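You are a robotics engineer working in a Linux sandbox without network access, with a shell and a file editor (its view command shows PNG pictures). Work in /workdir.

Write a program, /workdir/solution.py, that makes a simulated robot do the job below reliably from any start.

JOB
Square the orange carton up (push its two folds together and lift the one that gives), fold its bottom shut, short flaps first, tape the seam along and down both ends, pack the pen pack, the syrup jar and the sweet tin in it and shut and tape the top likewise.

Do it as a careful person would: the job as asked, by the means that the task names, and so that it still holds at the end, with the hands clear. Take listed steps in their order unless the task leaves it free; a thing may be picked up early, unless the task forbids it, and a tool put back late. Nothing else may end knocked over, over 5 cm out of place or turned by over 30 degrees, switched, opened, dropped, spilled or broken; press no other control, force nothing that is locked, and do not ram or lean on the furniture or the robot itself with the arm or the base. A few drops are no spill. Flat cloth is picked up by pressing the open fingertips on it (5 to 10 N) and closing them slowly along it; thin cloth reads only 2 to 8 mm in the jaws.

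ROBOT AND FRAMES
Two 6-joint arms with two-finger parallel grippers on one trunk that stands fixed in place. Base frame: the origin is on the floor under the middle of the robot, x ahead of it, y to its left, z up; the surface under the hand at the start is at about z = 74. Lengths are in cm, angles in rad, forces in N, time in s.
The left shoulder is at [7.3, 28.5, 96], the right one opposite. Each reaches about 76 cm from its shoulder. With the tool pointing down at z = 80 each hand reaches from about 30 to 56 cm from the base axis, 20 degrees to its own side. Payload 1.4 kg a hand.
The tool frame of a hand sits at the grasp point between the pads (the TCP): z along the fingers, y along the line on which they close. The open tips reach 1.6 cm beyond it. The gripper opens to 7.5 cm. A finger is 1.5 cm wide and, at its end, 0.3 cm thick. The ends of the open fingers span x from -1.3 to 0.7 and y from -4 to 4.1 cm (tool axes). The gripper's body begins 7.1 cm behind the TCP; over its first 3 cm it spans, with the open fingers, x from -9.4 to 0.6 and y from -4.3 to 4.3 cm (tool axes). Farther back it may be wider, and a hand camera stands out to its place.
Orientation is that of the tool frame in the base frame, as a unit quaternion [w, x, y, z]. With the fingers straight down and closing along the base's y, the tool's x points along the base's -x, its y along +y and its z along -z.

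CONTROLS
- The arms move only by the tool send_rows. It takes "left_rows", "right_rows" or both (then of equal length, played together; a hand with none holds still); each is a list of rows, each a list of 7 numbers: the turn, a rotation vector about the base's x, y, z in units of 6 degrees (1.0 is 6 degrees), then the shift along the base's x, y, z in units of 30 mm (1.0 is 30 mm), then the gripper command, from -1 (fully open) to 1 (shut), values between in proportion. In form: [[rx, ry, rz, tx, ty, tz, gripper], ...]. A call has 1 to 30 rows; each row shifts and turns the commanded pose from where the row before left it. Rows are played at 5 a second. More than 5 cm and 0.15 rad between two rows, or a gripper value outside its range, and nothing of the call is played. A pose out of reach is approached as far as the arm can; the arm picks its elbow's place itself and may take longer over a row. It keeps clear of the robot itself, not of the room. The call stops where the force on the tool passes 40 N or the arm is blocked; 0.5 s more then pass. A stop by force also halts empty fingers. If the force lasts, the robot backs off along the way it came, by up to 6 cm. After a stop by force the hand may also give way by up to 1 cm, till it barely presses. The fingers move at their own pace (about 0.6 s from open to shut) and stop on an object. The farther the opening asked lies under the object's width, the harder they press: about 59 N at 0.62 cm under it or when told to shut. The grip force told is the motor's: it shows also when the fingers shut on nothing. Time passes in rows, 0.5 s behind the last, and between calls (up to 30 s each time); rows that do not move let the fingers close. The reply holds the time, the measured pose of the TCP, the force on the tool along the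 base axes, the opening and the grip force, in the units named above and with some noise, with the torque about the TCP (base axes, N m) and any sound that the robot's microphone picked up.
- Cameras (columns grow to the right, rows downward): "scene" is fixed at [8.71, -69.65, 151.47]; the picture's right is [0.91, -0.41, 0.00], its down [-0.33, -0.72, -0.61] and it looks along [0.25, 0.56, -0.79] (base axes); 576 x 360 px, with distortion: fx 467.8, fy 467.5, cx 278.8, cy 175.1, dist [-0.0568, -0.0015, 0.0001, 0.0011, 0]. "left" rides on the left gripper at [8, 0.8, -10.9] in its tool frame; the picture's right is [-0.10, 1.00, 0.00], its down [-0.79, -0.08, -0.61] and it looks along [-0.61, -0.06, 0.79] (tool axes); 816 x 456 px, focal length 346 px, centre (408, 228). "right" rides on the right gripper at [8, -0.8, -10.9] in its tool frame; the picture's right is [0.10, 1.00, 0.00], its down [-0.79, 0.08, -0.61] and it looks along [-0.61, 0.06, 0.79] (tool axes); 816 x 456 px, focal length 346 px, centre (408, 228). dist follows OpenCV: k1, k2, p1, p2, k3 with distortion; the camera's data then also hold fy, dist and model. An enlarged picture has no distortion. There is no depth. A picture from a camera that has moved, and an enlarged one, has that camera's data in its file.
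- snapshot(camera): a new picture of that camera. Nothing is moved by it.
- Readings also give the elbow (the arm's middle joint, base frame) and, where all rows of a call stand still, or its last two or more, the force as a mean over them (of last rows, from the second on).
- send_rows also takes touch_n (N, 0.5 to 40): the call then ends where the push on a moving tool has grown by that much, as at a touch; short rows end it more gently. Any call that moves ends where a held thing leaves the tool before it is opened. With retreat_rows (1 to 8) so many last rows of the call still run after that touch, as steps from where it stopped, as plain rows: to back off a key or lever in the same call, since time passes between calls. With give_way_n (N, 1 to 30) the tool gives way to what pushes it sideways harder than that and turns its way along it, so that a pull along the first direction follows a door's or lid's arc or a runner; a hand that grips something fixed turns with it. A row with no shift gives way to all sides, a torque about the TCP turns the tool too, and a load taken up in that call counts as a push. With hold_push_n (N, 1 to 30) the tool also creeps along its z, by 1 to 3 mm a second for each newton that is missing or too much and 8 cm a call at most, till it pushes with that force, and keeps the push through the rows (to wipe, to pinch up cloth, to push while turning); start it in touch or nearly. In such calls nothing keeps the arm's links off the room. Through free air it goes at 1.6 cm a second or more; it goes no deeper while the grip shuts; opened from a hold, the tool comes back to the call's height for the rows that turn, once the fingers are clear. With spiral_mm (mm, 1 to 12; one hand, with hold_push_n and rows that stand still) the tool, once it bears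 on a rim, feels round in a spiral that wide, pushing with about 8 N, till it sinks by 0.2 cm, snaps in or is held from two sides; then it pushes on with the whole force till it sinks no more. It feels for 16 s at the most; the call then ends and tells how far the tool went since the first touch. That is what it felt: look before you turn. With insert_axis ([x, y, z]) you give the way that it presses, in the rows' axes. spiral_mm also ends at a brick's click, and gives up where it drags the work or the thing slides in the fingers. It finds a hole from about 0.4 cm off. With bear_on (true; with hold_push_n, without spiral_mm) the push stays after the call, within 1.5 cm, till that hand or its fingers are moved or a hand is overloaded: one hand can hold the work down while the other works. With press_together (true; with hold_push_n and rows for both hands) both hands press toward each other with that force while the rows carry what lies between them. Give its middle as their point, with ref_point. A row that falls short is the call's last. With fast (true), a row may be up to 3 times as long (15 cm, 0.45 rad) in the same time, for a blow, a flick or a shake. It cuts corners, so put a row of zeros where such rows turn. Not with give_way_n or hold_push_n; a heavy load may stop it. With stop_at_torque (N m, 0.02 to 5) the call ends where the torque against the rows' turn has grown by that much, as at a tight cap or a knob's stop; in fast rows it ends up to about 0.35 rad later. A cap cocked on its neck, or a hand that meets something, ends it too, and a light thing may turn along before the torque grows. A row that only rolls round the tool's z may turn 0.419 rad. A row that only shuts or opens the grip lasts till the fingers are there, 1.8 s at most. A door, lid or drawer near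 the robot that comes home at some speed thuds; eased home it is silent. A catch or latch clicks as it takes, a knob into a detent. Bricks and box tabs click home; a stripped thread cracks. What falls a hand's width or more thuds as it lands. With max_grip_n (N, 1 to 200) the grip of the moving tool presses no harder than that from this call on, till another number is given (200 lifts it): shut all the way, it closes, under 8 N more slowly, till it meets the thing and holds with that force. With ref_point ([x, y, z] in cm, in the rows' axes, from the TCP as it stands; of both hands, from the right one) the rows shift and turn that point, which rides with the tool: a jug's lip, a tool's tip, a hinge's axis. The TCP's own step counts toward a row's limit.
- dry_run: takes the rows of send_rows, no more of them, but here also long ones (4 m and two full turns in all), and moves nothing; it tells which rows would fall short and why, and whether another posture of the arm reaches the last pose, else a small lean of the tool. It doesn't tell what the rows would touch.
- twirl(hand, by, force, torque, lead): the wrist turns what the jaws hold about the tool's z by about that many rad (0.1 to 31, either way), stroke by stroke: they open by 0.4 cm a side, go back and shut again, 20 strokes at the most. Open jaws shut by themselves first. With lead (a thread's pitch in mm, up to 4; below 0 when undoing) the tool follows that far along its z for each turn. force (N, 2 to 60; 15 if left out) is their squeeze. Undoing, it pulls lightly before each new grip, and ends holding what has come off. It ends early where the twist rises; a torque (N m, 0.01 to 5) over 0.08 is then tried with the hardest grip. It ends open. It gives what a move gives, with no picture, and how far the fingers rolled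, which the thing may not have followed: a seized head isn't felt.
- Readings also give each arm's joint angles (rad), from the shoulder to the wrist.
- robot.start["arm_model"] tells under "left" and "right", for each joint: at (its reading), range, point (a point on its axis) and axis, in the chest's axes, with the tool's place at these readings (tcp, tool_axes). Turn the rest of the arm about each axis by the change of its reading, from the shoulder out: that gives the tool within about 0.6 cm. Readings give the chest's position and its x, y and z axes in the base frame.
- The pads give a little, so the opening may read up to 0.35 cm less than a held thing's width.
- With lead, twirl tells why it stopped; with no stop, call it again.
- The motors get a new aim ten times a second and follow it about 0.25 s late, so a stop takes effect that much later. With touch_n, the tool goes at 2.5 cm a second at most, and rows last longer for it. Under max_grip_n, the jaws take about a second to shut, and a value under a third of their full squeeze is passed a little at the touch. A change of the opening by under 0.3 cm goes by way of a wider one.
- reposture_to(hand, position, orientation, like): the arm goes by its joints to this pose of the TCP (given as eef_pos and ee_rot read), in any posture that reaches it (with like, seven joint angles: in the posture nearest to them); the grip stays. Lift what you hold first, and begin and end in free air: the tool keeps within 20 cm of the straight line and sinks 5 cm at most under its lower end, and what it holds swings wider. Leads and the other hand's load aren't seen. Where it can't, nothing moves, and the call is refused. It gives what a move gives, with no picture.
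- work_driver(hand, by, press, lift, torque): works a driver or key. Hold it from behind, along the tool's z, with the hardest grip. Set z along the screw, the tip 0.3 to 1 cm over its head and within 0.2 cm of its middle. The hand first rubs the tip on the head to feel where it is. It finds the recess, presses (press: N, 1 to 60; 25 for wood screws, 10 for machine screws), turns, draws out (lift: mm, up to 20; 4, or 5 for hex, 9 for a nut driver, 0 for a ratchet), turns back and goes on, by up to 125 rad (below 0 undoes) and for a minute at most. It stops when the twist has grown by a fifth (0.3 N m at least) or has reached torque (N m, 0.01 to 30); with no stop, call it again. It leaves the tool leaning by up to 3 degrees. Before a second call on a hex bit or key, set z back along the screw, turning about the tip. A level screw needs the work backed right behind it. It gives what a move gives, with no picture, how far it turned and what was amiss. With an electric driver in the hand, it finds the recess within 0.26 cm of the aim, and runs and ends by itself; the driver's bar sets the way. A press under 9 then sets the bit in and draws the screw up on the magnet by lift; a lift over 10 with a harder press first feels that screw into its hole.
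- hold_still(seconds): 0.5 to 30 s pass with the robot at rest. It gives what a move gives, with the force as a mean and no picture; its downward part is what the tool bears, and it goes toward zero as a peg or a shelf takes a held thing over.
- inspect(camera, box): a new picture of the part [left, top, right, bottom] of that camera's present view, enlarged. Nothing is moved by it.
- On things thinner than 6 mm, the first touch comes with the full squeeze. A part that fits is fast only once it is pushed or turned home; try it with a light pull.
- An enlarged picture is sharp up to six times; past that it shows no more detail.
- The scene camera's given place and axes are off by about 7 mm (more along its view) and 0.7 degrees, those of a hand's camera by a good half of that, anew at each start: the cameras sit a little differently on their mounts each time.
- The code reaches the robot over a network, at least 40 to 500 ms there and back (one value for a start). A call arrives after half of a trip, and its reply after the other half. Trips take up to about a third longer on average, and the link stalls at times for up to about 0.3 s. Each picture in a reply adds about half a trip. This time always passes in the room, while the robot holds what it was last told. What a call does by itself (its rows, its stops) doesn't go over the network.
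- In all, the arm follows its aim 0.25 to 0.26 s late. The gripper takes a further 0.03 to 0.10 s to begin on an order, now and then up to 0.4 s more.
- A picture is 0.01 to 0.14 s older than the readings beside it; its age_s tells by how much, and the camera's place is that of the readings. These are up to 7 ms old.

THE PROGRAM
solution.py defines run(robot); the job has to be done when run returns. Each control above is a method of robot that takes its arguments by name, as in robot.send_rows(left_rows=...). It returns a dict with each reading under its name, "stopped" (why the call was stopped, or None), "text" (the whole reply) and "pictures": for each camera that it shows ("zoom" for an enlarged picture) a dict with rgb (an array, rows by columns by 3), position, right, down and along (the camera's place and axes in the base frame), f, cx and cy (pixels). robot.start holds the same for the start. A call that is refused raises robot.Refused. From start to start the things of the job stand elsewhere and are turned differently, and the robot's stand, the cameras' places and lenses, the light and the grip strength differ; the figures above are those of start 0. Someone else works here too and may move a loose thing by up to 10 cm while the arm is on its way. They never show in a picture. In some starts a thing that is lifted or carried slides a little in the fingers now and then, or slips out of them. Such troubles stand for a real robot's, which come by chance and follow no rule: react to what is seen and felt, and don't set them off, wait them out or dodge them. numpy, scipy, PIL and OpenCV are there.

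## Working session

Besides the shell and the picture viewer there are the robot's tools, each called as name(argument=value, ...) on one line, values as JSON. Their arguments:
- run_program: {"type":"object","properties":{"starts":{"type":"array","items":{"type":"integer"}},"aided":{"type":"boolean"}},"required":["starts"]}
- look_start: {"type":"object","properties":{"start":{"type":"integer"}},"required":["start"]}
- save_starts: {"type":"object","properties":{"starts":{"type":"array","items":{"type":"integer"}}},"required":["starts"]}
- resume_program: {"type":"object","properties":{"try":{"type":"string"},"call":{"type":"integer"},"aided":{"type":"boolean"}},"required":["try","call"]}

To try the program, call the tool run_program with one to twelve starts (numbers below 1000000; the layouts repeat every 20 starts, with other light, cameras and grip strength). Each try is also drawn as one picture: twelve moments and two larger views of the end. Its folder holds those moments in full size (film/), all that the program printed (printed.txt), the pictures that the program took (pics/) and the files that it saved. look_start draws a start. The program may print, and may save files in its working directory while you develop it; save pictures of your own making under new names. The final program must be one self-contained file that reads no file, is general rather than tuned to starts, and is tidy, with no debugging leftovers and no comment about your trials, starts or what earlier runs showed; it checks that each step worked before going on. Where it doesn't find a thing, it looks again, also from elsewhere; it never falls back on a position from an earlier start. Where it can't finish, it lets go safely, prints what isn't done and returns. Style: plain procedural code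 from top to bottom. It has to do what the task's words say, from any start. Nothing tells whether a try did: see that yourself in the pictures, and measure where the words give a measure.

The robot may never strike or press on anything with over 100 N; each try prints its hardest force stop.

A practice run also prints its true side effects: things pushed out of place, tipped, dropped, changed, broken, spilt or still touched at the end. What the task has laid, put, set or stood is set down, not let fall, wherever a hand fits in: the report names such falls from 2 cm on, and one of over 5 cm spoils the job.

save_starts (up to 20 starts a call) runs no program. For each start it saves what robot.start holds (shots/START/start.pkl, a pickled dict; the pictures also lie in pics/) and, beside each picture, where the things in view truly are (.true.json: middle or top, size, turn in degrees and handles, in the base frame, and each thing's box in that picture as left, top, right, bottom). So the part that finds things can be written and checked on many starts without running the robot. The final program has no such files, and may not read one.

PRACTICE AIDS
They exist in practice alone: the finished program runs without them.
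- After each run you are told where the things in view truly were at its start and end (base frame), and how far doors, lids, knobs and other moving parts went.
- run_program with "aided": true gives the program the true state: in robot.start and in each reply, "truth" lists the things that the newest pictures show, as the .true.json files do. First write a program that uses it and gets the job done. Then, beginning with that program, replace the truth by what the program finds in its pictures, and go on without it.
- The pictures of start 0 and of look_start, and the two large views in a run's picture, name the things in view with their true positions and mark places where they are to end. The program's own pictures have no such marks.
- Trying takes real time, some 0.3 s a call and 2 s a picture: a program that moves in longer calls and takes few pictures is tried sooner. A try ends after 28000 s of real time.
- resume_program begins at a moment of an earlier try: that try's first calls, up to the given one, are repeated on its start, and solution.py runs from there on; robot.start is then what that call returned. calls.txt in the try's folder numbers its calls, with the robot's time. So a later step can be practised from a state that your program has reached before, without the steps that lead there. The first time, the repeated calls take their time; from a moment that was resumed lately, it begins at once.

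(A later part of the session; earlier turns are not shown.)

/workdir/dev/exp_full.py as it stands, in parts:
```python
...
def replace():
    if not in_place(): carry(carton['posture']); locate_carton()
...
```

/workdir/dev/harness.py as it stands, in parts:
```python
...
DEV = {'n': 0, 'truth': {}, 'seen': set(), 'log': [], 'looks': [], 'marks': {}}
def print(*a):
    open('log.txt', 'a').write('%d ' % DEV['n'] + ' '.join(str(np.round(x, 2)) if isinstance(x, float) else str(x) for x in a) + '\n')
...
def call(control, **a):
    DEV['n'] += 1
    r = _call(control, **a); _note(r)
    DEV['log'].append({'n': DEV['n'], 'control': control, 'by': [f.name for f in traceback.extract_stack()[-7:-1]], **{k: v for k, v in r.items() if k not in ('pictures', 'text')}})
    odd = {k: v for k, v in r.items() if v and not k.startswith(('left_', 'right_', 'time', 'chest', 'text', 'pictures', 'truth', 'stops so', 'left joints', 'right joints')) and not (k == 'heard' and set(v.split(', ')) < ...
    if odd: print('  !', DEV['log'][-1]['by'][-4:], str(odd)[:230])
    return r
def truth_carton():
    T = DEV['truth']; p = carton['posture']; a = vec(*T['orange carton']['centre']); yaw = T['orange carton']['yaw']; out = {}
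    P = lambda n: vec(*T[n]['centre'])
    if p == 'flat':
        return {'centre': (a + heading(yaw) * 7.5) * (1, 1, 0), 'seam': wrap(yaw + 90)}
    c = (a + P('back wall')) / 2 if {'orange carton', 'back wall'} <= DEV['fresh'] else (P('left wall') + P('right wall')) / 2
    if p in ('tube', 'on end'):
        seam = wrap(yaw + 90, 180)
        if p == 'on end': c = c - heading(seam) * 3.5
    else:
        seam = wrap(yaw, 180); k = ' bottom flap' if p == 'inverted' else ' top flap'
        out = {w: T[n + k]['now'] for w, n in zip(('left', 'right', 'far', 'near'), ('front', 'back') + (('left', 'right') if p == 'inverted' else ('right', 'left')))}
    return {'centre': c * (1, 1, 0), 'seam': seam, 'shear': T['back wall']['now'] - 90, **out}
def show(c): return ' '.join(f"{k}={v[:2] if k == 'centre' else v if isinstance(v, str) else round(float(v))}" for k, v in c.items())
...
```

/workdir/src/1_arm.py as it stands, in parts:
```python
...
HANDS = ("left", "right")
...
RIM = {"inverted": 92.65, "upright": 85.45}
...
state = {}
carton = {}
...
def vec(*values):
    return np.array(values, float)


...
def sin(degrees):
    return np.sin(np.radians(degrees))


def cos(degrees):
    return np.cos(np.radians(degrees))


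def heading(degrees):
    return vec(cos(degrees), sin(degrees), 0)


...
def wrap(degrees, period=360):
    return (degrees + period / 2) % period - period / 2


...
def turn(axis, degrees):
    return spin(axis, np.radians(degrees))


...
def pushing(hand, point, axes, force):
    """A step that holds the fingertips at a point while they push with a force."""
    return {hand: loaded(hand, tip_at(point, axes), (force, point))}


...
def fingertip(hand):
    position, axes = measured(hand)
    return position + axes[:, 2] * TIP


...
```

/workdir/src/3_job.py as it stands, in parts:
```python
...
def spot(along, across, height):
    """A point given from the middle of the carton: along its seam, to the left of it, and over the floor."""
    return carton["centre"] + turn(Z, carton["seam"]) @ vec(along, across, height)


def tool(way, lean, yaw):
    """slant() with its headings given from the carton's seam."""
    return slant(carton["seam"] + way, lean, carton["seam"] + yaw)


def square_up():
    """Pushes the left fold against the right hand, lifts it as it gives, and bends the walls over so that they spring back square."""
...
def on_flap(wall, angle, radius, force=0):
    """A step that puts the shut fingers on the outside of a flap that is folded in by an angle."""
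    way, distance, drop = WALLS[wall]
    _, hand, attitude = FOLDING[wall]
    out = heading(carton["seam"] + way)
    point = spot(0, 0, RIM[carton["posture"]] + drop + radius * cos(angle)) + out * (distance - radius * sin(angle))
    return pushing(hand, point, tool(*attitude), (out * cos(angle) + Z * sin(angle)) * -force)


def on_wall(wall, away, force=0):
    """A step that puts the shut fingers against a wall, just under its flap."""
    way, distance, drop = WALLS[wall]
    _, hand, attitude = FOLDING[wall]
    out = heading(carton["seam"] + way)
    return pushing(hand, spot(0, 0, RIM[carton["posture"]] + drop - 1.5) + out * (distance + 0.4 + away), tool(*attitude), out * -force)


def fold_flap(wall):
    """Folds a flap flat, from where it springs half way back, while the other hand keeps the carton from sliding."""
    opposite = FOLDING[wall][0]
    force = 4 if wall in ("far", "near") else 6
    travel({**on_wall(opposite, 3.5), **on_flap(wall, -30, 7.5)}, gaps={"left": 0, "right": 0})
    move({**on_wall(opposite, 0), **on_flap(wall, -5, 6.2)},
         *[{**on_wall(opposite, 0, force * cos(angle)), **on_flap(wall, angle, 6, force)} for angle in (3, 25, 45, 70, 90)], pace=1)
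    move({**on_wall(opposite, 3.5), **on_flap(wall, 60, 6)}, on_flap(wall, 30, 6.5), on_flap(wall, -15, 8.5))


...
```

View /workdir/runs/051_start18/film.png

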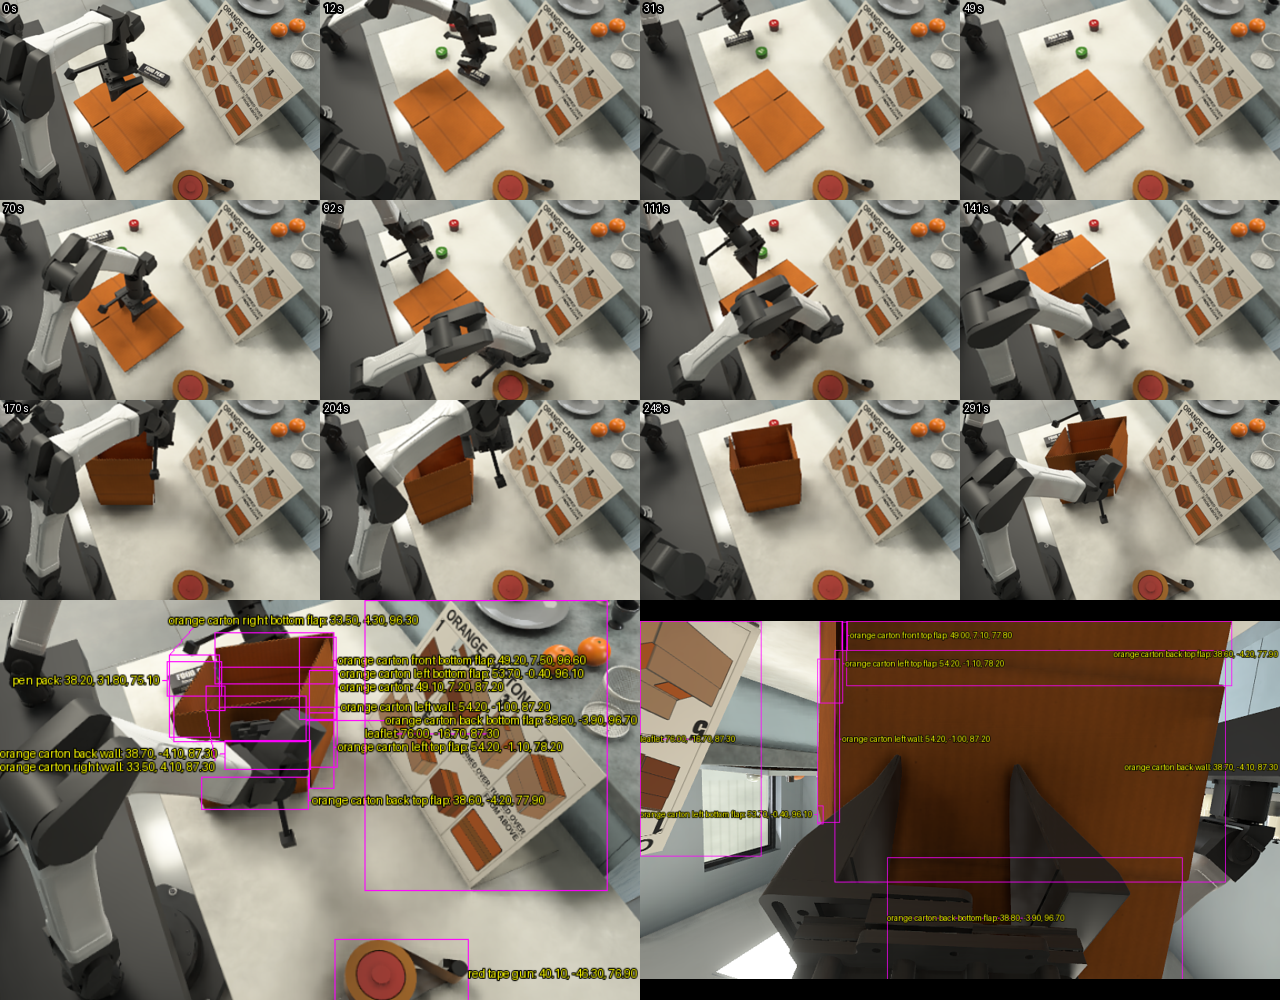

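```bash
cd /workdir && cat > dev/calls.py <<'E'
import sys,pickle,glob,numpy as np
from scipy.spatial.transform import Rotation
np.set_printoptions(precision=1,suppress=True,linewidth=220)
# calls.py run from to
d=pickle.load(open(sorted(glob.glob('/workdir/runs/%s*/log.pkl'%sys.argv[1]))[0],'rb'))
for r in d['log']:
    if int(sys.argv[2])<=r['n']<=int(sys.argv[3]) and r['control']=='send_rows':
        o=[]
        for h in ('left','right'):
            w,x,y,z=r[h+'_ee_rot'];R=Rotation.from_quat([x,y,z,w]).as_matrix()
            o.append(f"{h[0]} tip{np.array(r[h+'_eef_pos'])+R[:,2]*1.6} F{np.array(r[h+'_ft_force'])} g{r[h+'_finger_gap']}")
        print(r['n'],[b for b in r['by'] if b not in('play','move','call','<lambda>')][-2:],r['time_s'],*o)
E
python3 dev/calls.py 051 19 28; python3 dev/calls.py 051 58 69
```

```text
19 ['drag', 'travel'] 38.9 l tip[ 23.   30.  103.5] F[ 1.   0.2 -0.8] g7.49 r tip[ 35.4 -10.4  79.8] F[-1.7 -1.7  1.5] g7.49
20 ['place_flat', 'drag'] 41.1 l tip[ 23.   30.  103.5] F[ 0.4  1.9 -1.1] g7.49 r tip[ 35.7 -10.2  75.2] F[1.9 0.4 7.2] g7.49
21 ['place_flat', 'drag'] 45.2 l tip[ 23.   30.  103.5] F[ 0.9  0.7 -1.2] g7.49 r tip[ 34.4 -10.1  79.5] F[-1.7 -1.4 -2.5] g7.49
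22 ['rest', 'travel'] 49.3 l tip[ 23.   30.  103.5] F[ 0.7  0.2 -0.2] g7.49 r tip[ 16.8 -43.3 103.8] F[-1.  -2.4  3.7] g7.49
24 ['drag', 'travel'] 53.6 l tip[ 23.   30.  103.5] F[ 1.3  0.3 -0.5] g7.49 r tip[ 35.3 -10.6  79.9] F[-4.6 -3.7  0.4] g7.49
25 ['place_flat', 'drag'] 55.8 l tip[ 23.   30.  103.6] F[ 0.3  0.4 -0.2] g7.49 r tip[ 35.8 -10.4  75.2] F[-1.5 -0.5  8. ] g7.49
26 ['place_flat', 'drag'] 59.9 l tip[ 23.   30.  103.6] F[ 0.6  0.7 -0.2] g7.49 r tip[ 34.4 -10.2  79.5] F[-0.1 -1.6 -0.6] g7.49
27 ['rest', 'travel'] 63.9 l tip[ 23.   30.  103.6] F[ 0.8 -0.8 -1. ] g7.49 r tip[ 16.8 -43.5 103.7] F[2.7 1.6 4.1] g7.49
59 ['fold_flap', 'travel'] 165.4 l tip[27.1  7.1 91. ] F[1.6 0.2 3. ] g0.0 r tip[ 16.6 -43.3 103.6] F[ 0.3 -0.3  0.4] g5.97
60 ['fold_flap', 'travel'] 169.8 l tip[27.1  7.1 91. ] F[0.8 0.5 0.6] g0.0 r tip[53.3 -5.3 98.9] F[-2.5 -1.1 -0.5] g0.0
61 ['s_short', 'fold_flap'] 174.3 l tip[30.   5.7 90.7] F[-2.6  2.8 -0.6] g0.0 r tip[48.  -1.6 95.8] F[ 2.6 -3.6  9.1] g0.0
62 ['s_short', 'fold_flap'] 176.7 l tip[27.2  7.  90.7] F[0.6 0.1 0.4] g0.0 r tip[ 51.9  -4.1 100.7] F[-11.2  -4.3  -5.5] g0.0
63 ['fold_flap', 'travel'] 178.2 l tip[27.2  7.  90.7] F[ 2.3 -1.3  0.5] g0.0 r tip[53.5 -4.8 91.3] F[0.8 0.6 3. ] g0.0
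64 ['fold_flap', 'travel'] 180.2 l tip[27.3  7.1 98.8] F[-1.   2.6 -4.1] g0.0 r tip[53.5 -4.8 91.3] F[-0.3  0.8  1. ] g0.0
65 ['s_short', 'fold_flap'] 185.1 l tip[34.6  3.4 91.9] F[-3.4  1.1  5.7] g0.0 r tip[51.3 -4.1 91.2] F[ 1.5 -1.3  0.8] g0.0
66 ['s_short', 'fold_flap'] 187.5 l tip[ 28.9   6.2 100.6] F[-0.1  0.3 -1.1] g0.0 r tip[53.9 -5.1 91.3] F[-2.3 -0.7 -0.5] g0.0
67 ['rest', 'travel'] 192.1 l tip[ 22.9  29.7 103.8] F[ 1.  -2.3  3.5] g0.0 r tip[53.9 -5.1 91.3] F[-3.2 -0.9 -0.2] g0.0
68 ['rest', 'travel'] 196.8 l tip[ 22.9  29.7 103.7] F[1.5 0.7 1.6] g0.0 r tip[ 16.8 -43.2 103.7] F[2.8 1.1 3.3] g0.0
```

```bash
cd /workdir && cat >> dev/harness.py <<'E'
_move = move
def peek(tag='', size=42, cam=None):
    c = state['scene']; p = carton['centre'] + Z * 88; q = np.array([c['right'], c['down'], c['along']]) @ (p - c['position']); u, v = q[:2] / q[2] * c['f'] + [c['cx'], c['cy']]; w = min(180, size * c['f'] / q[2] / 2)
    u = np.clip(u, w * 1.6, 576 - w * 1.6); v = np.clip(v, w, 360 - w)
    call('inspect', camera='scene', box=[int(u - w * 1.6), int(v - w), int(u + w * 1.6), int(v + w)]); DEV['fresh'] = DEV['seen']
    print(tag, show(truth_carton()), *[f"{h[0]} {(fingertip(h) - spot(0, 0, RIM.get(carton['posture'], 74))) @ turn(Z, carton['seam'])} F{vec(*state['reply'][h + '_ft_force']) @ turn(Z, carton['seam'])}" for h in HANDS])
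    if cam: call('snapshot', camera=cam)
def move(*steps, gaps=None, **k):
    if not DEV.get('film') or traceback.extract_stack()[-2].name == 'travel': return _move(*steps, gaps=gaps, **k)
    for i, s in enumerate(steps):
        _move(s, gaps={h: np.broadcast_to(g, len(steps))[i] for h, g in (gaps or {}).items()}, **k); peek(cam=DEV.get('cam'))
E
./mk 051 short <<'E'
def experiment():
    DEV['film']=1; fold_flap('far')
E
```

```text
resume at call 58
```

resume_program(try="051_start18", call=58, aided=true)

```text
start 18: the program ran to its end; ended at 183 s after 20 calls; force stops 0; side effects: kit carton right bottom is still touched; picture: runs/052_start18/film.png
truly, at the start (base frame, cm): orange carton middle [33.8, -3.1, 74.2], turned -76.0 degrees; pen pack middle [52.5, 2.1, 75.1], turned -57.0 degrees; orange carton inside top [29.0, -4.3, 81.8], turned -76.0 degrees; syrup jar middle [55.7, 31.8, 75.9], turned -92.0 degrees; sweet tin middle [44.6, 18.7, 75.4], turned 117.0 degrees; orange carton back wall middle [37.5, -17.7, 75.1], turned to 178.0 degrees (shut 90.0, open 0.0); orange carton back bottom flap middle [28.4, -20.0, 75.1], turned to 0.0 degrees (shut 90.0, open 0.0); orange carton front bottom flap middle [24.7, -5.4, 74.2], turned to 0.0 degrees (shut 90.0, open 0.0); orange carton left wall middle [33.1, -0.2, 74.8], turned to 2.0 degrees (shut 90.0, open 0.0); orange carton left bottom flap middle [24.3, -2.4, 74.8], turned to 0.0 degrees (shut 90.0, open 0.0); orange carton right wall middle [38.2, -20.6, 74.4], turned to 2.0 degrees (shut 90.0, open 0.0); orange carton right bottom flap middle [29.5, -22.8, 74.4], turned to -0.0 degrees (shut 90.0, open 0.0); orange carton back top flap middle [46.6, -15.4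, 75.1], turned to 0.0 degrees (shut 90.0, open 0.0); orange carton front top flap middle [42.9, -0.8, 74.2], turned to 0.0 degrees (shut 90.0, open 0.0); orange carton left top flap middle [41.8, 2.0, 74.8], turned to 0.0 degrees (shut 90.0, open 0.0); orange carton right top flap middle [46.9, -18.4, 74.4], turned to -0.0 degrees (shut 90.0, open 0.0)
truly, at the end (base frame, cm): orange carton middle [41.8, 8.4, 87.1], turned 153.0 degrees; pen pack middle [38.2, 31.8, 75.1], turned -1.0 degrees; orange carton inside top [38.4, 1.5, 92.1], turned 153.0 degrees; syrup jar middle [55.7, 31.8, 75.9], turned -92.0 degrees; sweet tin middle [44.6, 18.7, 75.4], turned 117.0 degrees; orange carton right bottom flap middle [28.1, 6.8, 96.1], turned to 2.0 degrees (shut 90.0, open 0.0); orange carton right wall middle [28.0, 6.8, 87.1], turned to 82.2 degrees (shut 90.0, open 0.0); orange carton left bottom flap middle [46.0, -2.1, 95.9], turned to 19.4 degrees (shut 90.0, open 0.0); orange carton right top flap middle [28.0, 6.8, 78.2], turned to 0.0 degrees (shut 90.0, open 0.0); orange carton back bottom flap middle [33.2, -4.4, 96.5], turned to 0.0 degrees (shut 90.0, open 0.0); orange carton back wall middle [33.2, -4.4, 87.1], turned to 97.8 degrees (shut 90.0, open 0.0); orange carton left wall middle [47.0, -2.8, 87.1], turned to 82.2 degrees (shut 90.0, open 0.0); orange carton front bottom flap middle [41.9, 8.4, 96.5], turned to -1.5 degrees (shut 90.0, open 0.0); orange carton back top flap middle [33.2, -4.4, 77.8], turned to 0.0 degrees (shut 90.0, open 0.0); orange carton front top flap middle [41.8, 8.3, 77.8], turned to 1.2 degrees (shut 90.0, open 0.0); orange carton left top flap middle [47.0, -2.8, 78.2], turned to 0.0 degrees (shut 90.0, open 0.0)
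truly, parts that move: orange carton back wall turns from 90 (shut) to 0 (open) degrees: 178 at the start, 63.8 to 178 on the way, 97.8 at the end; orange carton back bottom flap turns from 90 (shut) to 0 (open) degrees: 0 at the start, 0 to 0 on the way, 0 at the end; orange carton front bottom flap turns from 90 (shut) to 0 (open) degrees: 0 at the start, -3.2 to 0.2 on the way, -1.5 at the end; orange carton left wall turns from 90 (shut) to 0 (open) degrees: 2 at the start, 2 to 116.2 on the way, 82.2 at the end; orange carton left bottom flap turns from 90 (shut) to 0 (open) degrees: 0 at the start, 0 to 41.8 on the way, 19.4 at the end; orange carton right wall turns from 90 (shut) to 0 (open) degrees: 2 at the start, 2 to 116.2 on the way, 82.2 at the end; orange carton right bottom flap turns from 90 (shut) to 0 (open) degrees: -0 at the start, -0 to 2.6 on the way, 2 at the end; orange carton back top flap turns from 90 (shut) to 0 (open) degrees: 0 at the start, -0.1 to 0.1 on the way, 0 at the end
```

```bash
cd /workdir && ./lg && ./sheet - 3 0 99 0.75 zoom
```

```text
#### runs/052_start18
62  centre=[40.2  1.1] seam=-25 shear=3 left=0 right=0 far=3 near=1 l [-11.3  -0.2  -2. ] F[-3.8 -0.1 -1.4] r [11.7  0.1  5.9] F[5.  6.2 3.7]
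64  centre=[40.7  0.8] seam=-25 shear=8 left=0 right=0 far=16 near=2 l [-10.7  -0.1  -1.7] F[-1.8 -1.4  0.2] r [10.   0.2  5.6] F[4.9 3.  3.5]
66  centre=[40.5  0.6] seam=-26 shear=8 left=-1 right=0 far=26 near=2 l [-10.8  -0.1  -1.7] F[-3.  -0.4 -1.2] r [8.7 0.  5.2] F[8.7 3.8 3.9]
68  centre=[40.5  0.6] seam=-26 shear=8 left=-2 right=0 far=32 near=2 l [-10.9  -0.2  -1.7] F[-4.6  1.1 -1.3] r [8.  0.1 4.9] F[ 4.9 -2.6  2.6]
70  centre=[40.5  0.6] seam=-26 shear=8 left=-3 right=0 far=39 near=2 l [-10.9  -0.2  -1.8] F[ 0.2 -0.   4.1] r [7.8 0.3 4.1] F[5.5 1.1 6.7]
72  centre=[40.3  0.9] seam=-25 shear=7 left=-3 right=0 far=42 near=3 l [-11.2  -0.2  -1.9] F[0.1 0.4 0.5] r [8.3 0.6 3. ] F[ 1.8 -4.   6.3]
74  centre=[37.5  1.9] seam=-27 shear=7 left=-2 right=0 far=29 near=2 l [-14.3  -0.3  -1.8] F[2.8 1.2 1.1] r [ 6.6 -0.1  3.2] F[-4.2 -8.  -2.8]
76  centre=[37.5  2. ] seam=-27 shear=8 left=-2 right=0 far=19 near=2 l [-14.4  -0.3  -1.7] F[1.7 0.2 1.1] r [7.3 0.  5.4] F[-3.8 -4.  -2.7]
78  centre=[37.5  2. ] seam=-27 shear=8 left=-2 right=0 far=19 near=2 l [-14.4  -0.4  -1.7] F[0.9 0.2 0.2] r [12.8  0.1  8. ] F[-7.5 -8.5 -5.5]
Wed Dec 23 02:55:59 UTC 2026
/workdir/runs/052_start18 10
```

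View /workdir/v/a.png

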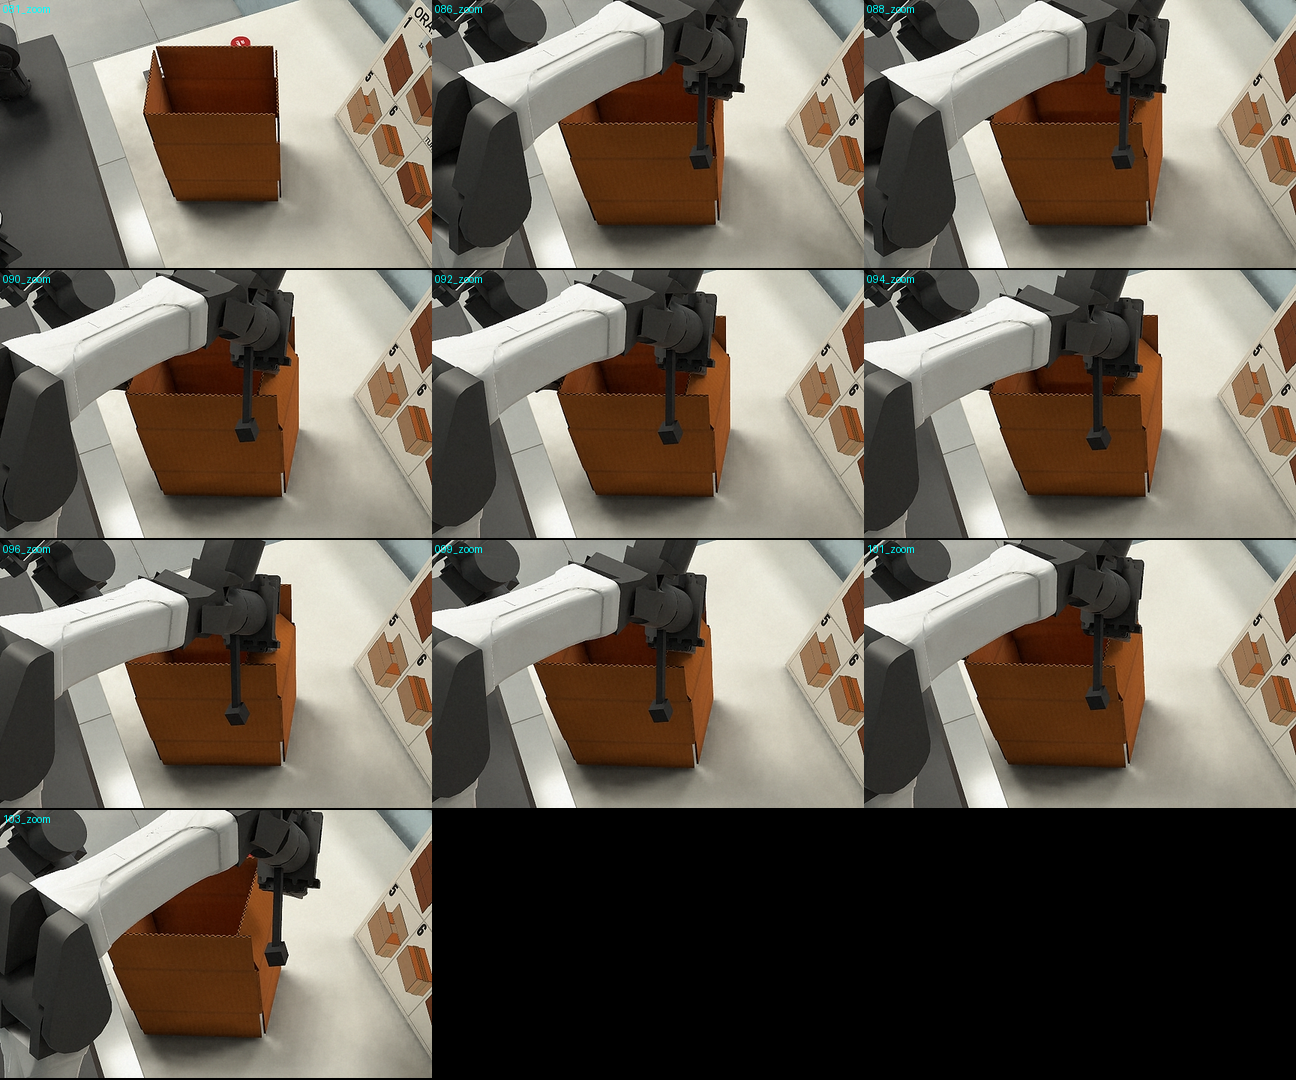

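```bash
cd /workdir && python3 dev/calls.py 051 34 48; python3 - <<'E'
s=open('src/3_job.py').read()
s=s.replace('''    force = 4 if wall in ("far", "near") else 6
''','''    force = 7 if wall in ("far", "near") else 8
''')
s=s.replace('''    move({**on_wall(opposite, 3.5), **on_flap(wall, 60, 6)}, on_flap(wall, 30, 6.5), on_flap(wall, -15, 8.5))
''','''    move({**on_wall(opposite, 0), **on_flap(wall, 60, 6)}, on_flap(wall, 30, 6.5), {**on_wall(opposite, 3.5), **on_flap(wall, -15, 8.5)})
''')
open('src/3_job.py','w').write(s)
E
./mk 051 short <<'E'
def experiment():
    DEV['film']=1; fold_flap('far'); fold_flap('near')
E
```

```text
34 ['square_up', 'travel'] 83.4 l tip[ 23.   30.  103.6] F[ 1.7 -0.7  0.2] g7.49 r tip[ 40.2 -29.2  78.4] F[-2.9  0.5  1.7] g0.84
35 ['square_up', 'travel'] 87.1 l tip[31.1  8.7 78.3] F[0.1 0.2 2. ] g0.0 r tip[ 40.2 -29.   78.4] F[-2.9  1.3 -0.4] g0.84
36 ['s_square', 'square_up'] 88.7 l tip[31.   8.6 74.4] F[-2.7  5.4  9.8] g0.0 r tip[ 40.2 -28.9  74.2] F[-6.4  1.9  6.2] g0.8
37 ['s_square', 'square_up'] 89.7 l tip[30.5  8.4 74.5] F[-0.6  1.3 -2.3] g0.0 r tip[ 40.2 -28.9  74.3] F[-2.6 -1.3  4.5] g0.84
38 ['s_square', 'square_up'] 90.6 l tip[30.7  8.1 74.6] F[ 1.3  1.  -4.7] g0.0 r tip[ 40.2 -28.9  74.3] F[-3.4 -0.5  4.6] g0.84
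39 ['s_square', 'square_up'] 91.4 l tip[30.9  7.8 74.7] F[-0.5  0.4 -0.8] g0.0 r tip[ 40.2 -28.9  74.3] F[-2.4 -0.6  4.5] g0.84
40 ['s_square', 'square_up'] 92.2 l tip[31.1  7.2 74.8] F[0.1 2.1 3.2] g0.0 r tip[ 40.2 -28.9  74.3] F[-2.5  0.2  5. ] g0.84
41 ['s_square', 'square_up'] 94.5 l tip[31.5  6.1 74.9] F[-3.3  4.5 -2.3] g0.0 r tip[ 40.2 -28.9  74.2] F[ 1.4 -3.1  5. ] g0.76
42 ['s_square', 'square_up'] 99.9 l tip[31.9  3.7 84.6] F[-1.9  9.  -0.2] g0.0 r tip[ 40.2 -28.9  74.2] F[-1.3 -6.5  6.5] g0.68
43 ['s_square', 'square_up'] 105.4 l tip[35.2 -9.3 95.5] F[-1.2  3.3  2.7] g0.0 r tip[ 40.3 -29.   75.2] F[-1.8 -0.5 -2.4] g0.8
44 ['s_square', 'square_up'] 111.4 l tip[34.9 -8.1 95. ] F[-1.1  1.4  4.2] g0.0 r tip[ 37.  -16.3  75.4] F[-1.4  0.8 -2.3] g0.8
45 ['s_square', 'square_up'] 113.8 l tip[34.8 -8.  94.9] F[-1.1  0.8  3.1] g0.0 r tip[ 40.1 -28.7  85.7] F[ 0.5  0.7 -1.5] g0.84
46 ['s_square', 'square_up'] 120.5 l tip[33.8 -3.9 95.1] F[ 2.5 -2.3  1.4] g0.0 r tip[ 40.2 -29.2  85.3] F[ 2.3 -0.5 -1.4] g0.84
47 ['s_square', 'square_up'] 123.5 l tip[31.   7.1 96.8] F[-0.4 -0.1 -1.9] g0.0 r tip[ 40.2 -29.2  85.3] F[ 0.8 -1.1 -0.4] g0.84
48 ['rest', 'travel'] 126.1 l tip[ 22.8  29.6 103.4] F[ 0.7 -4.1 -1. ] g0.0 r tip[ 40.2 -29.2  85.3] F[ 1.8 -1.6 -1.1] g0.84
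resume at call 58
```

resume_program(try="051_start18", call=58, aided=true)

```text
start 18: the program ran to its end; ended at 202 s after 40 calls; force stops 0; side effects: none; picture: runs/053_start18/film.png
truly, at the start (base frame, cm): orange carton middle [33.8, -3.1, 74.2], turned -76.0 degrees; pen pack middle [52.5, 2.1, 75.1], turned -57.0 degrees; orange carton inside top [29.0, -4.3, 81.8], turned -76.0 degrees; syrup jar middle [55.7, 31.8, 75.9], turned -92.0 degrees; sweet tin middle [44.6, 18.7, 75.4], turned 117.0 degrees; orange carton back wall middle [37.5, -17.7, 75.1], turned to 178.0 degrees (shut 90.0, open 0.0); orange carton back bottom flap middle [28.4, -20.0, 75.1], turned to 0.0 degrees (shut 90.0, open 0.0); orange carton front bottom flap middle [24.7, -5.4, 74.2], turned to 0.0 degrees (shut 90.0, open 0.0); orange carton left wall middle [33.1, -0.2, 74.8], turned to 2.0 degrees (shut 90.0, open 0.0); orange carton left bottom flap middle [24.3, -2.4, 74.8], turned to 0.0 degrees (shut 90.0, open 0.0); orange carton right wall middle [38.2, -20.6, 74.4], turned to 2.0 degrees (shut 90.0, open 0.0); orange carton right bottom flap middle [29.5, -22.8, 74.4], turned to -0.0 degrees (shut 90.0, open 0.0); orange carton back top flap middle [46.6, -15.4, 75.1], turned to 0.0 degrees (shut 90.0, open 0.0); orange carton front top flap middle [42.9, -0.8, 74.2], turned to 0.0 degrees (shut 90.0, open 0.0); orange carton left top flap middle [41.8, 2.0, 74.8], turned to 0.0 degrees (shut 90.0, open 0.0); orange carton right top flap middle [46.9, -18.4, 74.4], turned to -0.0 degrees (shut 90.0, open 0.0)
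truly, at the end (base frame, cm): orange carton middle [44.1, 8.4, 87.1], turned 149.0 degrees; pen pack middle [38.2, 31.8, 75.1], turned -1.0 degrees; syrup jar middle [55.7, 31.8, 75.9], turned -92.0 degrees; sweet tin middle [44.6, 18.7, 75.4], turned 117.0 degrees; orange carton left wall middle [48.9, -3.5, 87.1], turned to 86.6 degrees (shut 90.0, open 0.0); orange carton left bottom flap middle [46.2, -1.6, 94.2], turned to 59.9 degrees (shut 90.0, open 0.0); orange carton right bottom flap middle [33.1, 5.9, 94.6], turned to 53.1 degrees (shut 90.0, open 0.0); orange carton left top flap middle [48.9, -3.5, 78.2], turned to 0.0 degrees (shut 90.0, open 0.0); orange carton back bottom flap middle [35.4, -4.4, 96.5], turned to -1.4 degrees (shut 90.0, open 0.0); orange carton right wall middle [30.6, 7.6, 87.1], turned to 86.6 degrees (shut 90.0, open 0.0); orange carton front bottom flap middle [44.1, 8.5, 96.5], turned to -1.4 degrees (shut 90.0, open 0.0); orange carton back wall middle [35.4, -4.3, 87.1], turned to 93.4 degrees (shut 90.0, open 0.0); orange carton front top flap middle [44.1, 8.4, 77.8], turned to 0.0 degrees (shut 90.0, open 0.0); orange carton back top flap middle [35.5, -4.2, 77.8], turned to 1.5 degrees (shut 90.0, open 0.0); orange carton right top flap middle [30.6, 7.6, 78.2], turned to 0.0 degrees (shut 90.0, open 0.0); leaflet middle [76.0, -16.7, 87.3], turned -92.0 degrees
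truly, parts that move: orange carton back wall turns from 90 (shut) to 0 (open) degrees: 178 at the start, 87.7 to 178 on the way, 93.4 at the end; orange carton back bottom flap turns from 90 (shut) to 0 (open) degrees: 0 at the start, -2.3 to 0 on the way, -1.4 at the end; orange carton front bottom flap turns from 90 (shut) to 0 (open) degrees: 0 at the start, -5.1 to 0.2 on the way, -1.4 at the end; orange carton left wall turns from 90 (shut) to 0 (open) degrees: 2 at the start, 2 to 92.3 on the way, 86.6 at the end; orange carton left bottom flap turns from 90 (shut) to 0 (open) degrees: 0 at the start, 0 to 115.4 on the way, 59.9 at the end; orange carton right wall turns from 90 (shut) to 0 (open) degrees: 2 at the start, 2 to 92.3 on the way, 86.6 at the end; orange carton right bottom flap turns from 90 (shut) to 0 (open) degrees: -0 at the start, -0 to 102.2 on the way, 53.1 at the end; orange carton back top flap turns from 90 (shut) to 0 (open) degrees: 0 at the start, 0 to 2.1 on the way, 1.5 at the end
```

```bash
cd /workdir && ./lg
```

```text
#### runs/053_start18
62  centre=[40.2  1.1] seam=-25 shear=3 left=0 right=0 far=3 near=1 l [-11.4  -0.2  -2.1] F[-6.1  0.6 -1.3] r [11.6  0.   5.9] F[5.2 4.9 2.9]
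64  centre=[41.   0.5] seam=-26 shear=10 left=-1 right=0 far=21 near=2 l [-10.2  -0.   -1.4] F[-9.6  1.8 -1.2] r [9.3 0.2 5.5] F[9.6 2.7 2.8]
66  centre=[40.8  0.2] seam=-27 shear=8 left=-3 right=0 far=38 near=2 l [-10.4  -0.1  -1.4] F[-4.2  1.4 -0.6] r [ 8.  -0.1  4.7] F[10.6  4.8  4.8]
68  centre=[40.7  0.2] seam=-27 shear=7 left=-5 right=0 far=50 near=2 l [-10.4  -0.1  -1.4] F[-2.5  0.2  1. ] r [ 7.  -0.2  3.9] F[ 6.1 -2.   5. ]
70  centre=[40.5  0.4] seam=-28 shear=2 left=-2 right=0 far=88 near=2 l [-10.8  -0.1  -1.6] F[-0.7  0.5  0.9] r [ 4.8 -0.8  1. ] F[2.3 0.1 3.3]
72  centre=[40.4  0.2] seam=-28 shear=2 left=-2 right=0 far=115 near=2 l [-10.9  -0.1  -1.7] F[ 0.5 -1.8  1.9] r [ 4.  -1.6 -2.3] F[0.5 0.1 4.4]
74  centre=[41.7  0.5] seam=-26 shear=3 left=-2 right=0 far=78 near=1 l [-10.9  -0.2  -1.8] F[ 0.8 -0.2  0.4] r [5.2 0.  2.4] F[ 1.9  2.1 -0.3]
76  centre=[41.7  0.5] seam=-26 shear=3 left=-2 right=0 far=60 near=1 l [-10.9  -0.2  -1.8] F[-0.6  0.3  0.7] r [ 7.2 -0.1  5.3] F[-5.7 -7.2 -3.3]
78  centre=[41.7  0.5] seam=-26 shear=3 left=-2 right=0 far=60 near=1 l [-14.2  -0.2  -1.8] F[ 4.7  0.2 -0.6] r [12.6 -0.1  8.2] F[-6.1 -6.8 -4.3]
82  centre=[40.   1.4] seam=-27 shear=4 left=-2 right=0 far=60 near=2 l [-11.5  -0.2   5.7] F[-6.9  0.9 -4.5] r [11.5 -0.1 -1.8] F[4.7 2.4 3.6]
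84  centre=[39.   2.1] seam=-27 shear=4 left=-2 right=0 far=60 near=26 l [-9.1 -0.1  6.6] F[-6.6  0.8 -0.7] r [10.1  0.1 -1.9] F[ 2.4 -2.   0.7]
86  centre=[39.   2.4] seam=-28 shear=4 left=-2 right=0 far=60 near=46 l [-7.8  0.1  5.1] F[-3.6 -0.1  3.1] r [ 9.9  0.2 -1.8] F[ 2.8 -2.4  0.8]
88  centre=[39.4  2.6] seam=-31 shear=4 left=-2 right=-2 far=60 near=62 l [-7.   0.5  3.1] F[-5.6  0.5  3.4] r [ 9.8  0.1 -1.8] F[ 3.4 -1.6  2. ]
90  centre=[39.5  2.5] seam=-31 shear=3 left=-2 right=-2 far=60 near=90 l [-6.2  0.4  0.4] F[-1.3 -0.3  4.5] r [10.1 -0.  -1.8] F[2.2 0.6 1.1]
92  centre=[39.5  2.2] seam=-31 shear=3 left=-1 right=-2 far=60 near=102 l [-5.8 -0.1 -1. ] F[-1.2  0.9  7.9] r [10.9 -0.1 -1.7] F[-0.7  0.3  0.4]
94  centre=[39.8  2.1] seam=-31 shear=3 left=-1 right=-1 far=60 near=73 l [-5.6 -0.1  2.4] F[3.4 0.3 0.8] r [10.9 -0.1 -1.7] F[-0.  -0.1 -0.1]
96  centre=[39.8  2.1] seam=-31 shear=3 left=-1 right=-1 far=60 near=53 l [-7.5 -0.2  5.1] F[ 4.7  0.6 -1.3] r [10.8 -0.1 -1.7] F[-1.   0.4 -1. ]
98  centre=[39.8  2.1] seam=-31 shear=3 left=-1 right=-1 far=60 near=53 l [-12.5  -0.3   8.1] F[ 2.4 -1.4  2.4] r [14.4 -0.2 -1.6] F[-5.4 -5.4 -2.4]
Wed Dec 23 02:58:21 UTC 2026
```

```bash
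cd /workdir && python3 - <<'E'
s=open('dev/harness.py').read()
s=s.replace("""'seam': wrap(yaw + 90)}
""","""'seam': wrap(yaw + 90), **({'wall': T['left wall']['now'], 'tilt': T['orange carton'].get('tilt', 0), 'base': str(P('right wall'))} if DEV.get('film') else {})}
""")
open('dev/harness.py','w').write(s)
s=open('src/3_job.py').read()
s=s.replace('''    return pushing(hand, point, tool(*attitude), (out * cos(angle) + Z * sin(angle)) * -force)
''','''    aside = heading(carton["seam"] + 90) * (2 if wall == "far" else 0)
    return pushing(hand, point + aside, tool(*attitude), (out * cos(angle) + Z * sin(angle)) * -force)
''')
open('src/3_job.py','w').write(s)
E
./mk 051 square <<'E'
def experiment():
    global fingertip
    n=[0]
    m=move
    def mv(*a,**k):
        n[0]+=1; DEV['film']=n[0]>=9 and traceback.extract_stack()[-2].name != 'travel'; m(*a,**k)
    globals()['move']=mv
    square_up()
E
```

```text
resume at call 33
```

resume_program(try="051_start18", call=33, aided=true)

```text
start 18: the program ran to its end; ended at 141 s after 58 calls; force stops 0; side effects: none; picture: runs/054_start18/film.png
truly, at the start (base frame, cm): orange carton middle [33.8, -3.1, 74.2], turned -76.0 degrees; pen pack middle [52.5, 2.1, 75.1], turned -57.0 degrees; orange carton inside top [29.0, -4.3, 81.8], turned -76.0 degrees; syrup jar middle [55.7, 31.8, 75.9], turned -92.0 degrees; sweet tin middle [44.6, 18.7, 75.4], turned 117.0 degrees; orange carton back wall middle [37.5, -17.7, 75.1], turned to 178.0 degrees (shut 90.0, open 0.0); orange carton back bottom flap middle [28.4, -20.0, 75.1], turned to 0.0 degrees (shut 90.0, open 0.0); orange carton front bottom flap middle [24.7, -5.4, 74.2], turned to 0.0 degrees (shut 90.0, open 0.0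); orange carton left wall middle [33.1, -0.2, 74.8], turned to 2.0 degrees (shut 90.0, open 0.0); orange carton left bottom flap middle [24.3, -2.4, 74.8], turned to 0.0 degrees (shut 90.0, open 0.0); orange carton right wall middle [38.2, -20.6, 74.4], turned to 2.0 degrees (shut 90.0, open 0.0); orange carton right bottom flap middle [29.5, -22.8, 74.4], turned to -0.0 degrees (shut 90.0, open 0.0); orange carton back top flap middle [46.6, -15.4, 75.1], turned to 0.0 degrees (shut 90.0, open 0.0); orange carton front top flap middle [42.9, -0.8, 74.2], turned to 0.0 degrees (shut 90.0, open 0.0); orange carton left top flap middle [41.8, 2.0, 74.8], turned to 0.0 degrees (shut 90.0, open 0.0); orange carton right top flap middle [46.9, -18.4, 74.4], turned to -0.0 degrees (shut 90.0, open 0.0)
truly, at the end (base frame, cm): orange carton middle [31.9, 3.1, 84.8], turned -76.0 degrees; pen pack middle [38.2, 31.8, 75.1], turned -1.0 degrees; orange carton inside top [28.9, -5.5, 85.2], turned -76.0 degrees; syrup jar middle [55.7, 31.8, 75.9], turned -92.0 degrees; sweet tin middle [44.6, 18.7, 75.4], turned 117.0 degrees; orange carton left wall middle [33.6, -3.9, 95.5], turned to 87.1 degrees (shut 90.0, open 0.0); orange carton left top flap middle [42.3, -1.7, 95.5], turned to 0.0 degrees (shut 90.0, open 0.0); orange carton left bottom flap middle [24.9, -6.0, 95.5], turned to 0.0 degrees (shut 90.0, open 0.0); orange carton front top flap middle [41.0, 5.3, 84.8], turned to 0.0 degrees (shut 90.0, open 0.0); orange carton front bottom flap middle [22.8, 0.8, 84.8], turned to 0.3 degrees (shut 90.0, open 0.0); red tape gun middle [40.1, -46.3, 76.9], turned 9.0 degrees; orange carton back wall middle [35.6, -11.8, 84.9], turned to 92.9 degrees (shut 90.0, open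 0.0); orange carton back top flap middle [44.7, -9.6, 84.9], turned to 0.0 degrees (shut 90.0, open 0.0); orange carton back bottom flap middle [26.4, -14.1, 84.9], turned to 0.0 degrees (shut 90.0, open 0.0); orange carton right wall middle [33.8, -4.9, 74.2], turned to 87.1 degrees (shut 90.0, open 0.0); orange carton right top flap middle [42.6, -2.7, 74.2], turned to 0.1 degrees (shut 90.0, open 0.0)
truly, parts that move: orange carton back wall turns from 90 (shut) to 0 (open) degrees: 178 at the start, 45 to 178 on the way, 92.9 at the end; orange carton back bottom flap turns from 90 (shut) to 0 (open) degrees: 0 at the start, 0 to 0 on the way, 0 at the end; orange carton front bottom flap turns from 90 (shut) to 0 (open) degrees: 0 at the start, 0 to 0.3 on the way, 0.3 at the end; orange carton left wall turns from 90 (shut) to 0 (open) degrees: 2 at the start, 2 to 135 on the way, 87.1 at the end; orange carton left bottom flap turns from 90 (shut) to 0 (open) degrees: 0 at the start, 0 to 0 on the way, 0 at the end; orange carton right wall turns from 90 (shut) to 0 (open) degrees: 2 at the start, 2 to 135 on the way, 87.1 at the end; orange carton right bottom flap turns from 90 (shut) to 0 (open) degrees: -0 at the start, -0 to 1 on the way, 0.9 at the end; orange carton back top flap turns from 90 (shut) to 0 (open) degrees: 0 at the start, 0 to 0 on the way, 0 at the end
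```

```bash
cd /workdir && ./lg; ./sheet - 4 13 99 0.55 zoom
```

```text
#### runs/054_start18
43  centre=[ 35.7 -11.1] seam=14 wall=2 tilt=6 base=[ 38.2 -21.2  75. ] l [-0.1 16.7  4. ] F[-3.9  7.4  1. ] r [  0.  -19.2   0.2] F[-2.2 -3.7  5.5]
45  centre=[ 35.7 -11.1] seam=14 wall=3 tilt=6 base=[ 38.3 -21.3  74.9] l [ 0.  16.6  4.2] F[-1.4 10.1  0.4] r [ -0.  -19.2   0.2] F[-1.5 -5.5  7.1]
47  centre=[ 35.8 -11.2] seam=14 wall=9 tilt=9 base=[ 38.3 -21.3  74.5] l [ 0.1 16.4  4.3] F[ 1.1 12.3 -1. ] r [  0.  -19.1   0.1] F[-5.2 -5.9  9.7]
49  centre=[ 35.9 -11.2] seam=14 wall=9 tilt=9 base=[ 38.3 -21.3  74.5] l [ 0.2 16.3  4.3] F[-0.6 17.   1.4] r [  0.  -19.1   0.1] F[  1.  -12.7   8.5]
51  centre=[ 35.9 -11.2] seam=14 wall=9 tilt=9 base=[ 38.3 -21.3  74.5] l [ 0.2 16.3  4.3] F[-0.1 16.3  0.9] r [  0.  -19.1   0.1] F[  1.  -11.9   9.7]
53  centre=[ 35.8 -11.6] seam=14 wall=19 tilt=18 base=[ 38.3 -21.3  74.4] l [ 0.  15.6  7.5] F[3.6 8.9 0.1] r [  0.  -19.1   0.2] F[  2.7 -10.4   7.8]
55  centre=[ 35.9 -12. ] seam=15 wall=28 tilt=27 base=[ 38.2 -21.2  74.4] l [-0.2 14.5 10.5] F[ 2.3  7.4 -0.6] r [  0.  -19.2   0.2] F[-2.9 -4.3  7. ]
57  centre=[ 36.3 -13.8] seam=14 wall=46 tilt=44 base=[ 38.2 -21.2  74.4] l [-0.1 11.1 15.3] F[ 0.8 11.   1.2] r [  0.  -19.2   0.1] F[-2.8 -4.1  9.1]
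59  centre=[ 36.9 -16.2] seam=14 wall=65 tilt=62 base=[ 38.2 -21.1  74.5] l [-0.   5.9 19.5] F[-2.1  7.1  2.7] r [  0.  -19.2   0.2] F[-0.6 -3.2  5.4]
61  centre=[ 37.5 -18.6] seam=14 wall=80 tilt=77 base=[ 38.2 -21.   74.5] l [ 0.   1.1 21.6] F[-3.8  9.   1.8] r [  0.  -19.3   0.2] F[-2.4 -2.   4.8]
63  centre=[ 37.7 -18.6] seam=15 wall=83 tilt=76 base=[ 38.3 -21.2  75. ] l [ 0.   1.  21.6] F[0.2 1.8 2.6] r [  0.2 -19.4   1.2] F[ 0.4 -1.6 -2.8]
65  centre=[34.3 -5.6] seam=14 wall=81 tilt=74 base=[35.1 -8.4 75. ] l [ 0.2 15.  21.1] F[ 3.8 -2.5  4.9] r [ 0.1 -5.8  1.3] F[-3.1 -0.9  0.5]
67  centre=[35. -8.] seam=15 wall=97 tilt=89 base=[35.1 -8.3 75.1] l [ 0.1  9.7 22. ] F[1.  1.2 4. ] r [ 0.2 -5.8  1.6] F[ 3.9 -2.5 -2.4]
69  centre=[32.2  3. ] seam=-166 wall=116 tilt=109 base=[35.  -8.4 75.1] l [ 0.1  2.5 21.1] F[0.  0.9 2.9] r [-0.  -6.2  1.6] F[-2.5  1.  -0.7]
71  centre=[32.   3.5] seam=-166 wall=111 tilt=111 base=[34.8 -7.6 74.2] l [ 0.   2.6 20.8] F[-0.3  2.5  2.6] r [  0.  -12.9   4.7] F[ 0.9 -0.5 -1.8]
73  centre=[32.   3.5] seam=-166 wall=111 tilt=111 base=[34.8 -7.6 74.2] l [ 0.   2.6 20.8] F[-0.5  0.6  3.7] r [  0.  -19.1  11.8] F[-0.8 -0.1 -1. ]
75  centre=[32.6  1.5] seam=-166 wall=123 tilt=123 base=[34.8 -7.6 74.2] l [ 0.  -1.4 18.9] F[1.3 0.1 4.2] r [  0.  -19.2  11.8] F[-0.7  1.1 -0.7]
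77  centre=[32.8 -0.1] seam=-165 wall=135 tilt=137 base=[34.7 -7.2 74.5] l [-0.  -5.1 16.4] F[-1.8  4.9  5.2] r [  0.  -19.3  11.8] F[ 0.   0.1 -1.8]
79  centre=[33.1 -0.8] seam=-165 wall=135 tilt=140 base=[34.9 -7.6 74.8] l [ 0.  -6.1 16.3] F[-1.6  9.4  7.8] r [  0.2 -20.1  11.1] F[-2.  -0.9 -2. ]
81  centre=[33.1 -0.8] seam=-165 wall=135 tilt=140 base=[34.9 -7.6 74.8] l [ 0.  -6.1 16.3] F[-1.6  6.4  7.6] r [  0.2 -20.1  11.1] F[-1.2  0.3 -1.7]
83  centre=[32.   2.7] seam=-166 wall=134 tilt=134 base=[33.8 -4.9 74.2] l [-0.2 -1.8 16.6] F[ 3.  -8.1  0. ] r [ -0.1 -19.7  11.5] F[-0.5  0.3 -0.8]
85  centre=[31.5  4.8] seam=-166 wall=120 tilt=120 base=[33.8 -4.9 74.2] l [-0.1  2.6 19.6] F[ 1.5 -3.   0.8] r [ -0.1 -19.7  11.5] F[-2.2 -0.1 -1. ]
87  centre=[30.9  7.2] seam=-166 wall=105 tilt=105 base=[33.8 -4.9 74.2] l [ 0.   7.6 21.5] F[-1.4 -1.6  0. ] r [ -0.1 -19.7  11.5] F[-0.4  0.8 -0.9]
89  centre=[30.2  9.8] seam=-166 wall=91 tilt=91 base=[33.8 -4.9 74.2] l [ 0.3 12.9 22. ] F[ 4.4 -5.5  2.9] r [ -0.1 -19.7  11.5] F[-1.   0.5 -1. ]
91  centre=[33.7 -4.2] seam=14 wall=87 tilt=87 base=[33.8 -4.9 74.2] l [ 0.1 18.  23. ] F[ 0.2 -2.3 -1.5] r [ -0.1 -19.7  11.5] F[-0.4 -0.2 -0.6]
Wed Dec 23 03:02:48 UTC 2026
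/workdir/runs/054_start18 13
```

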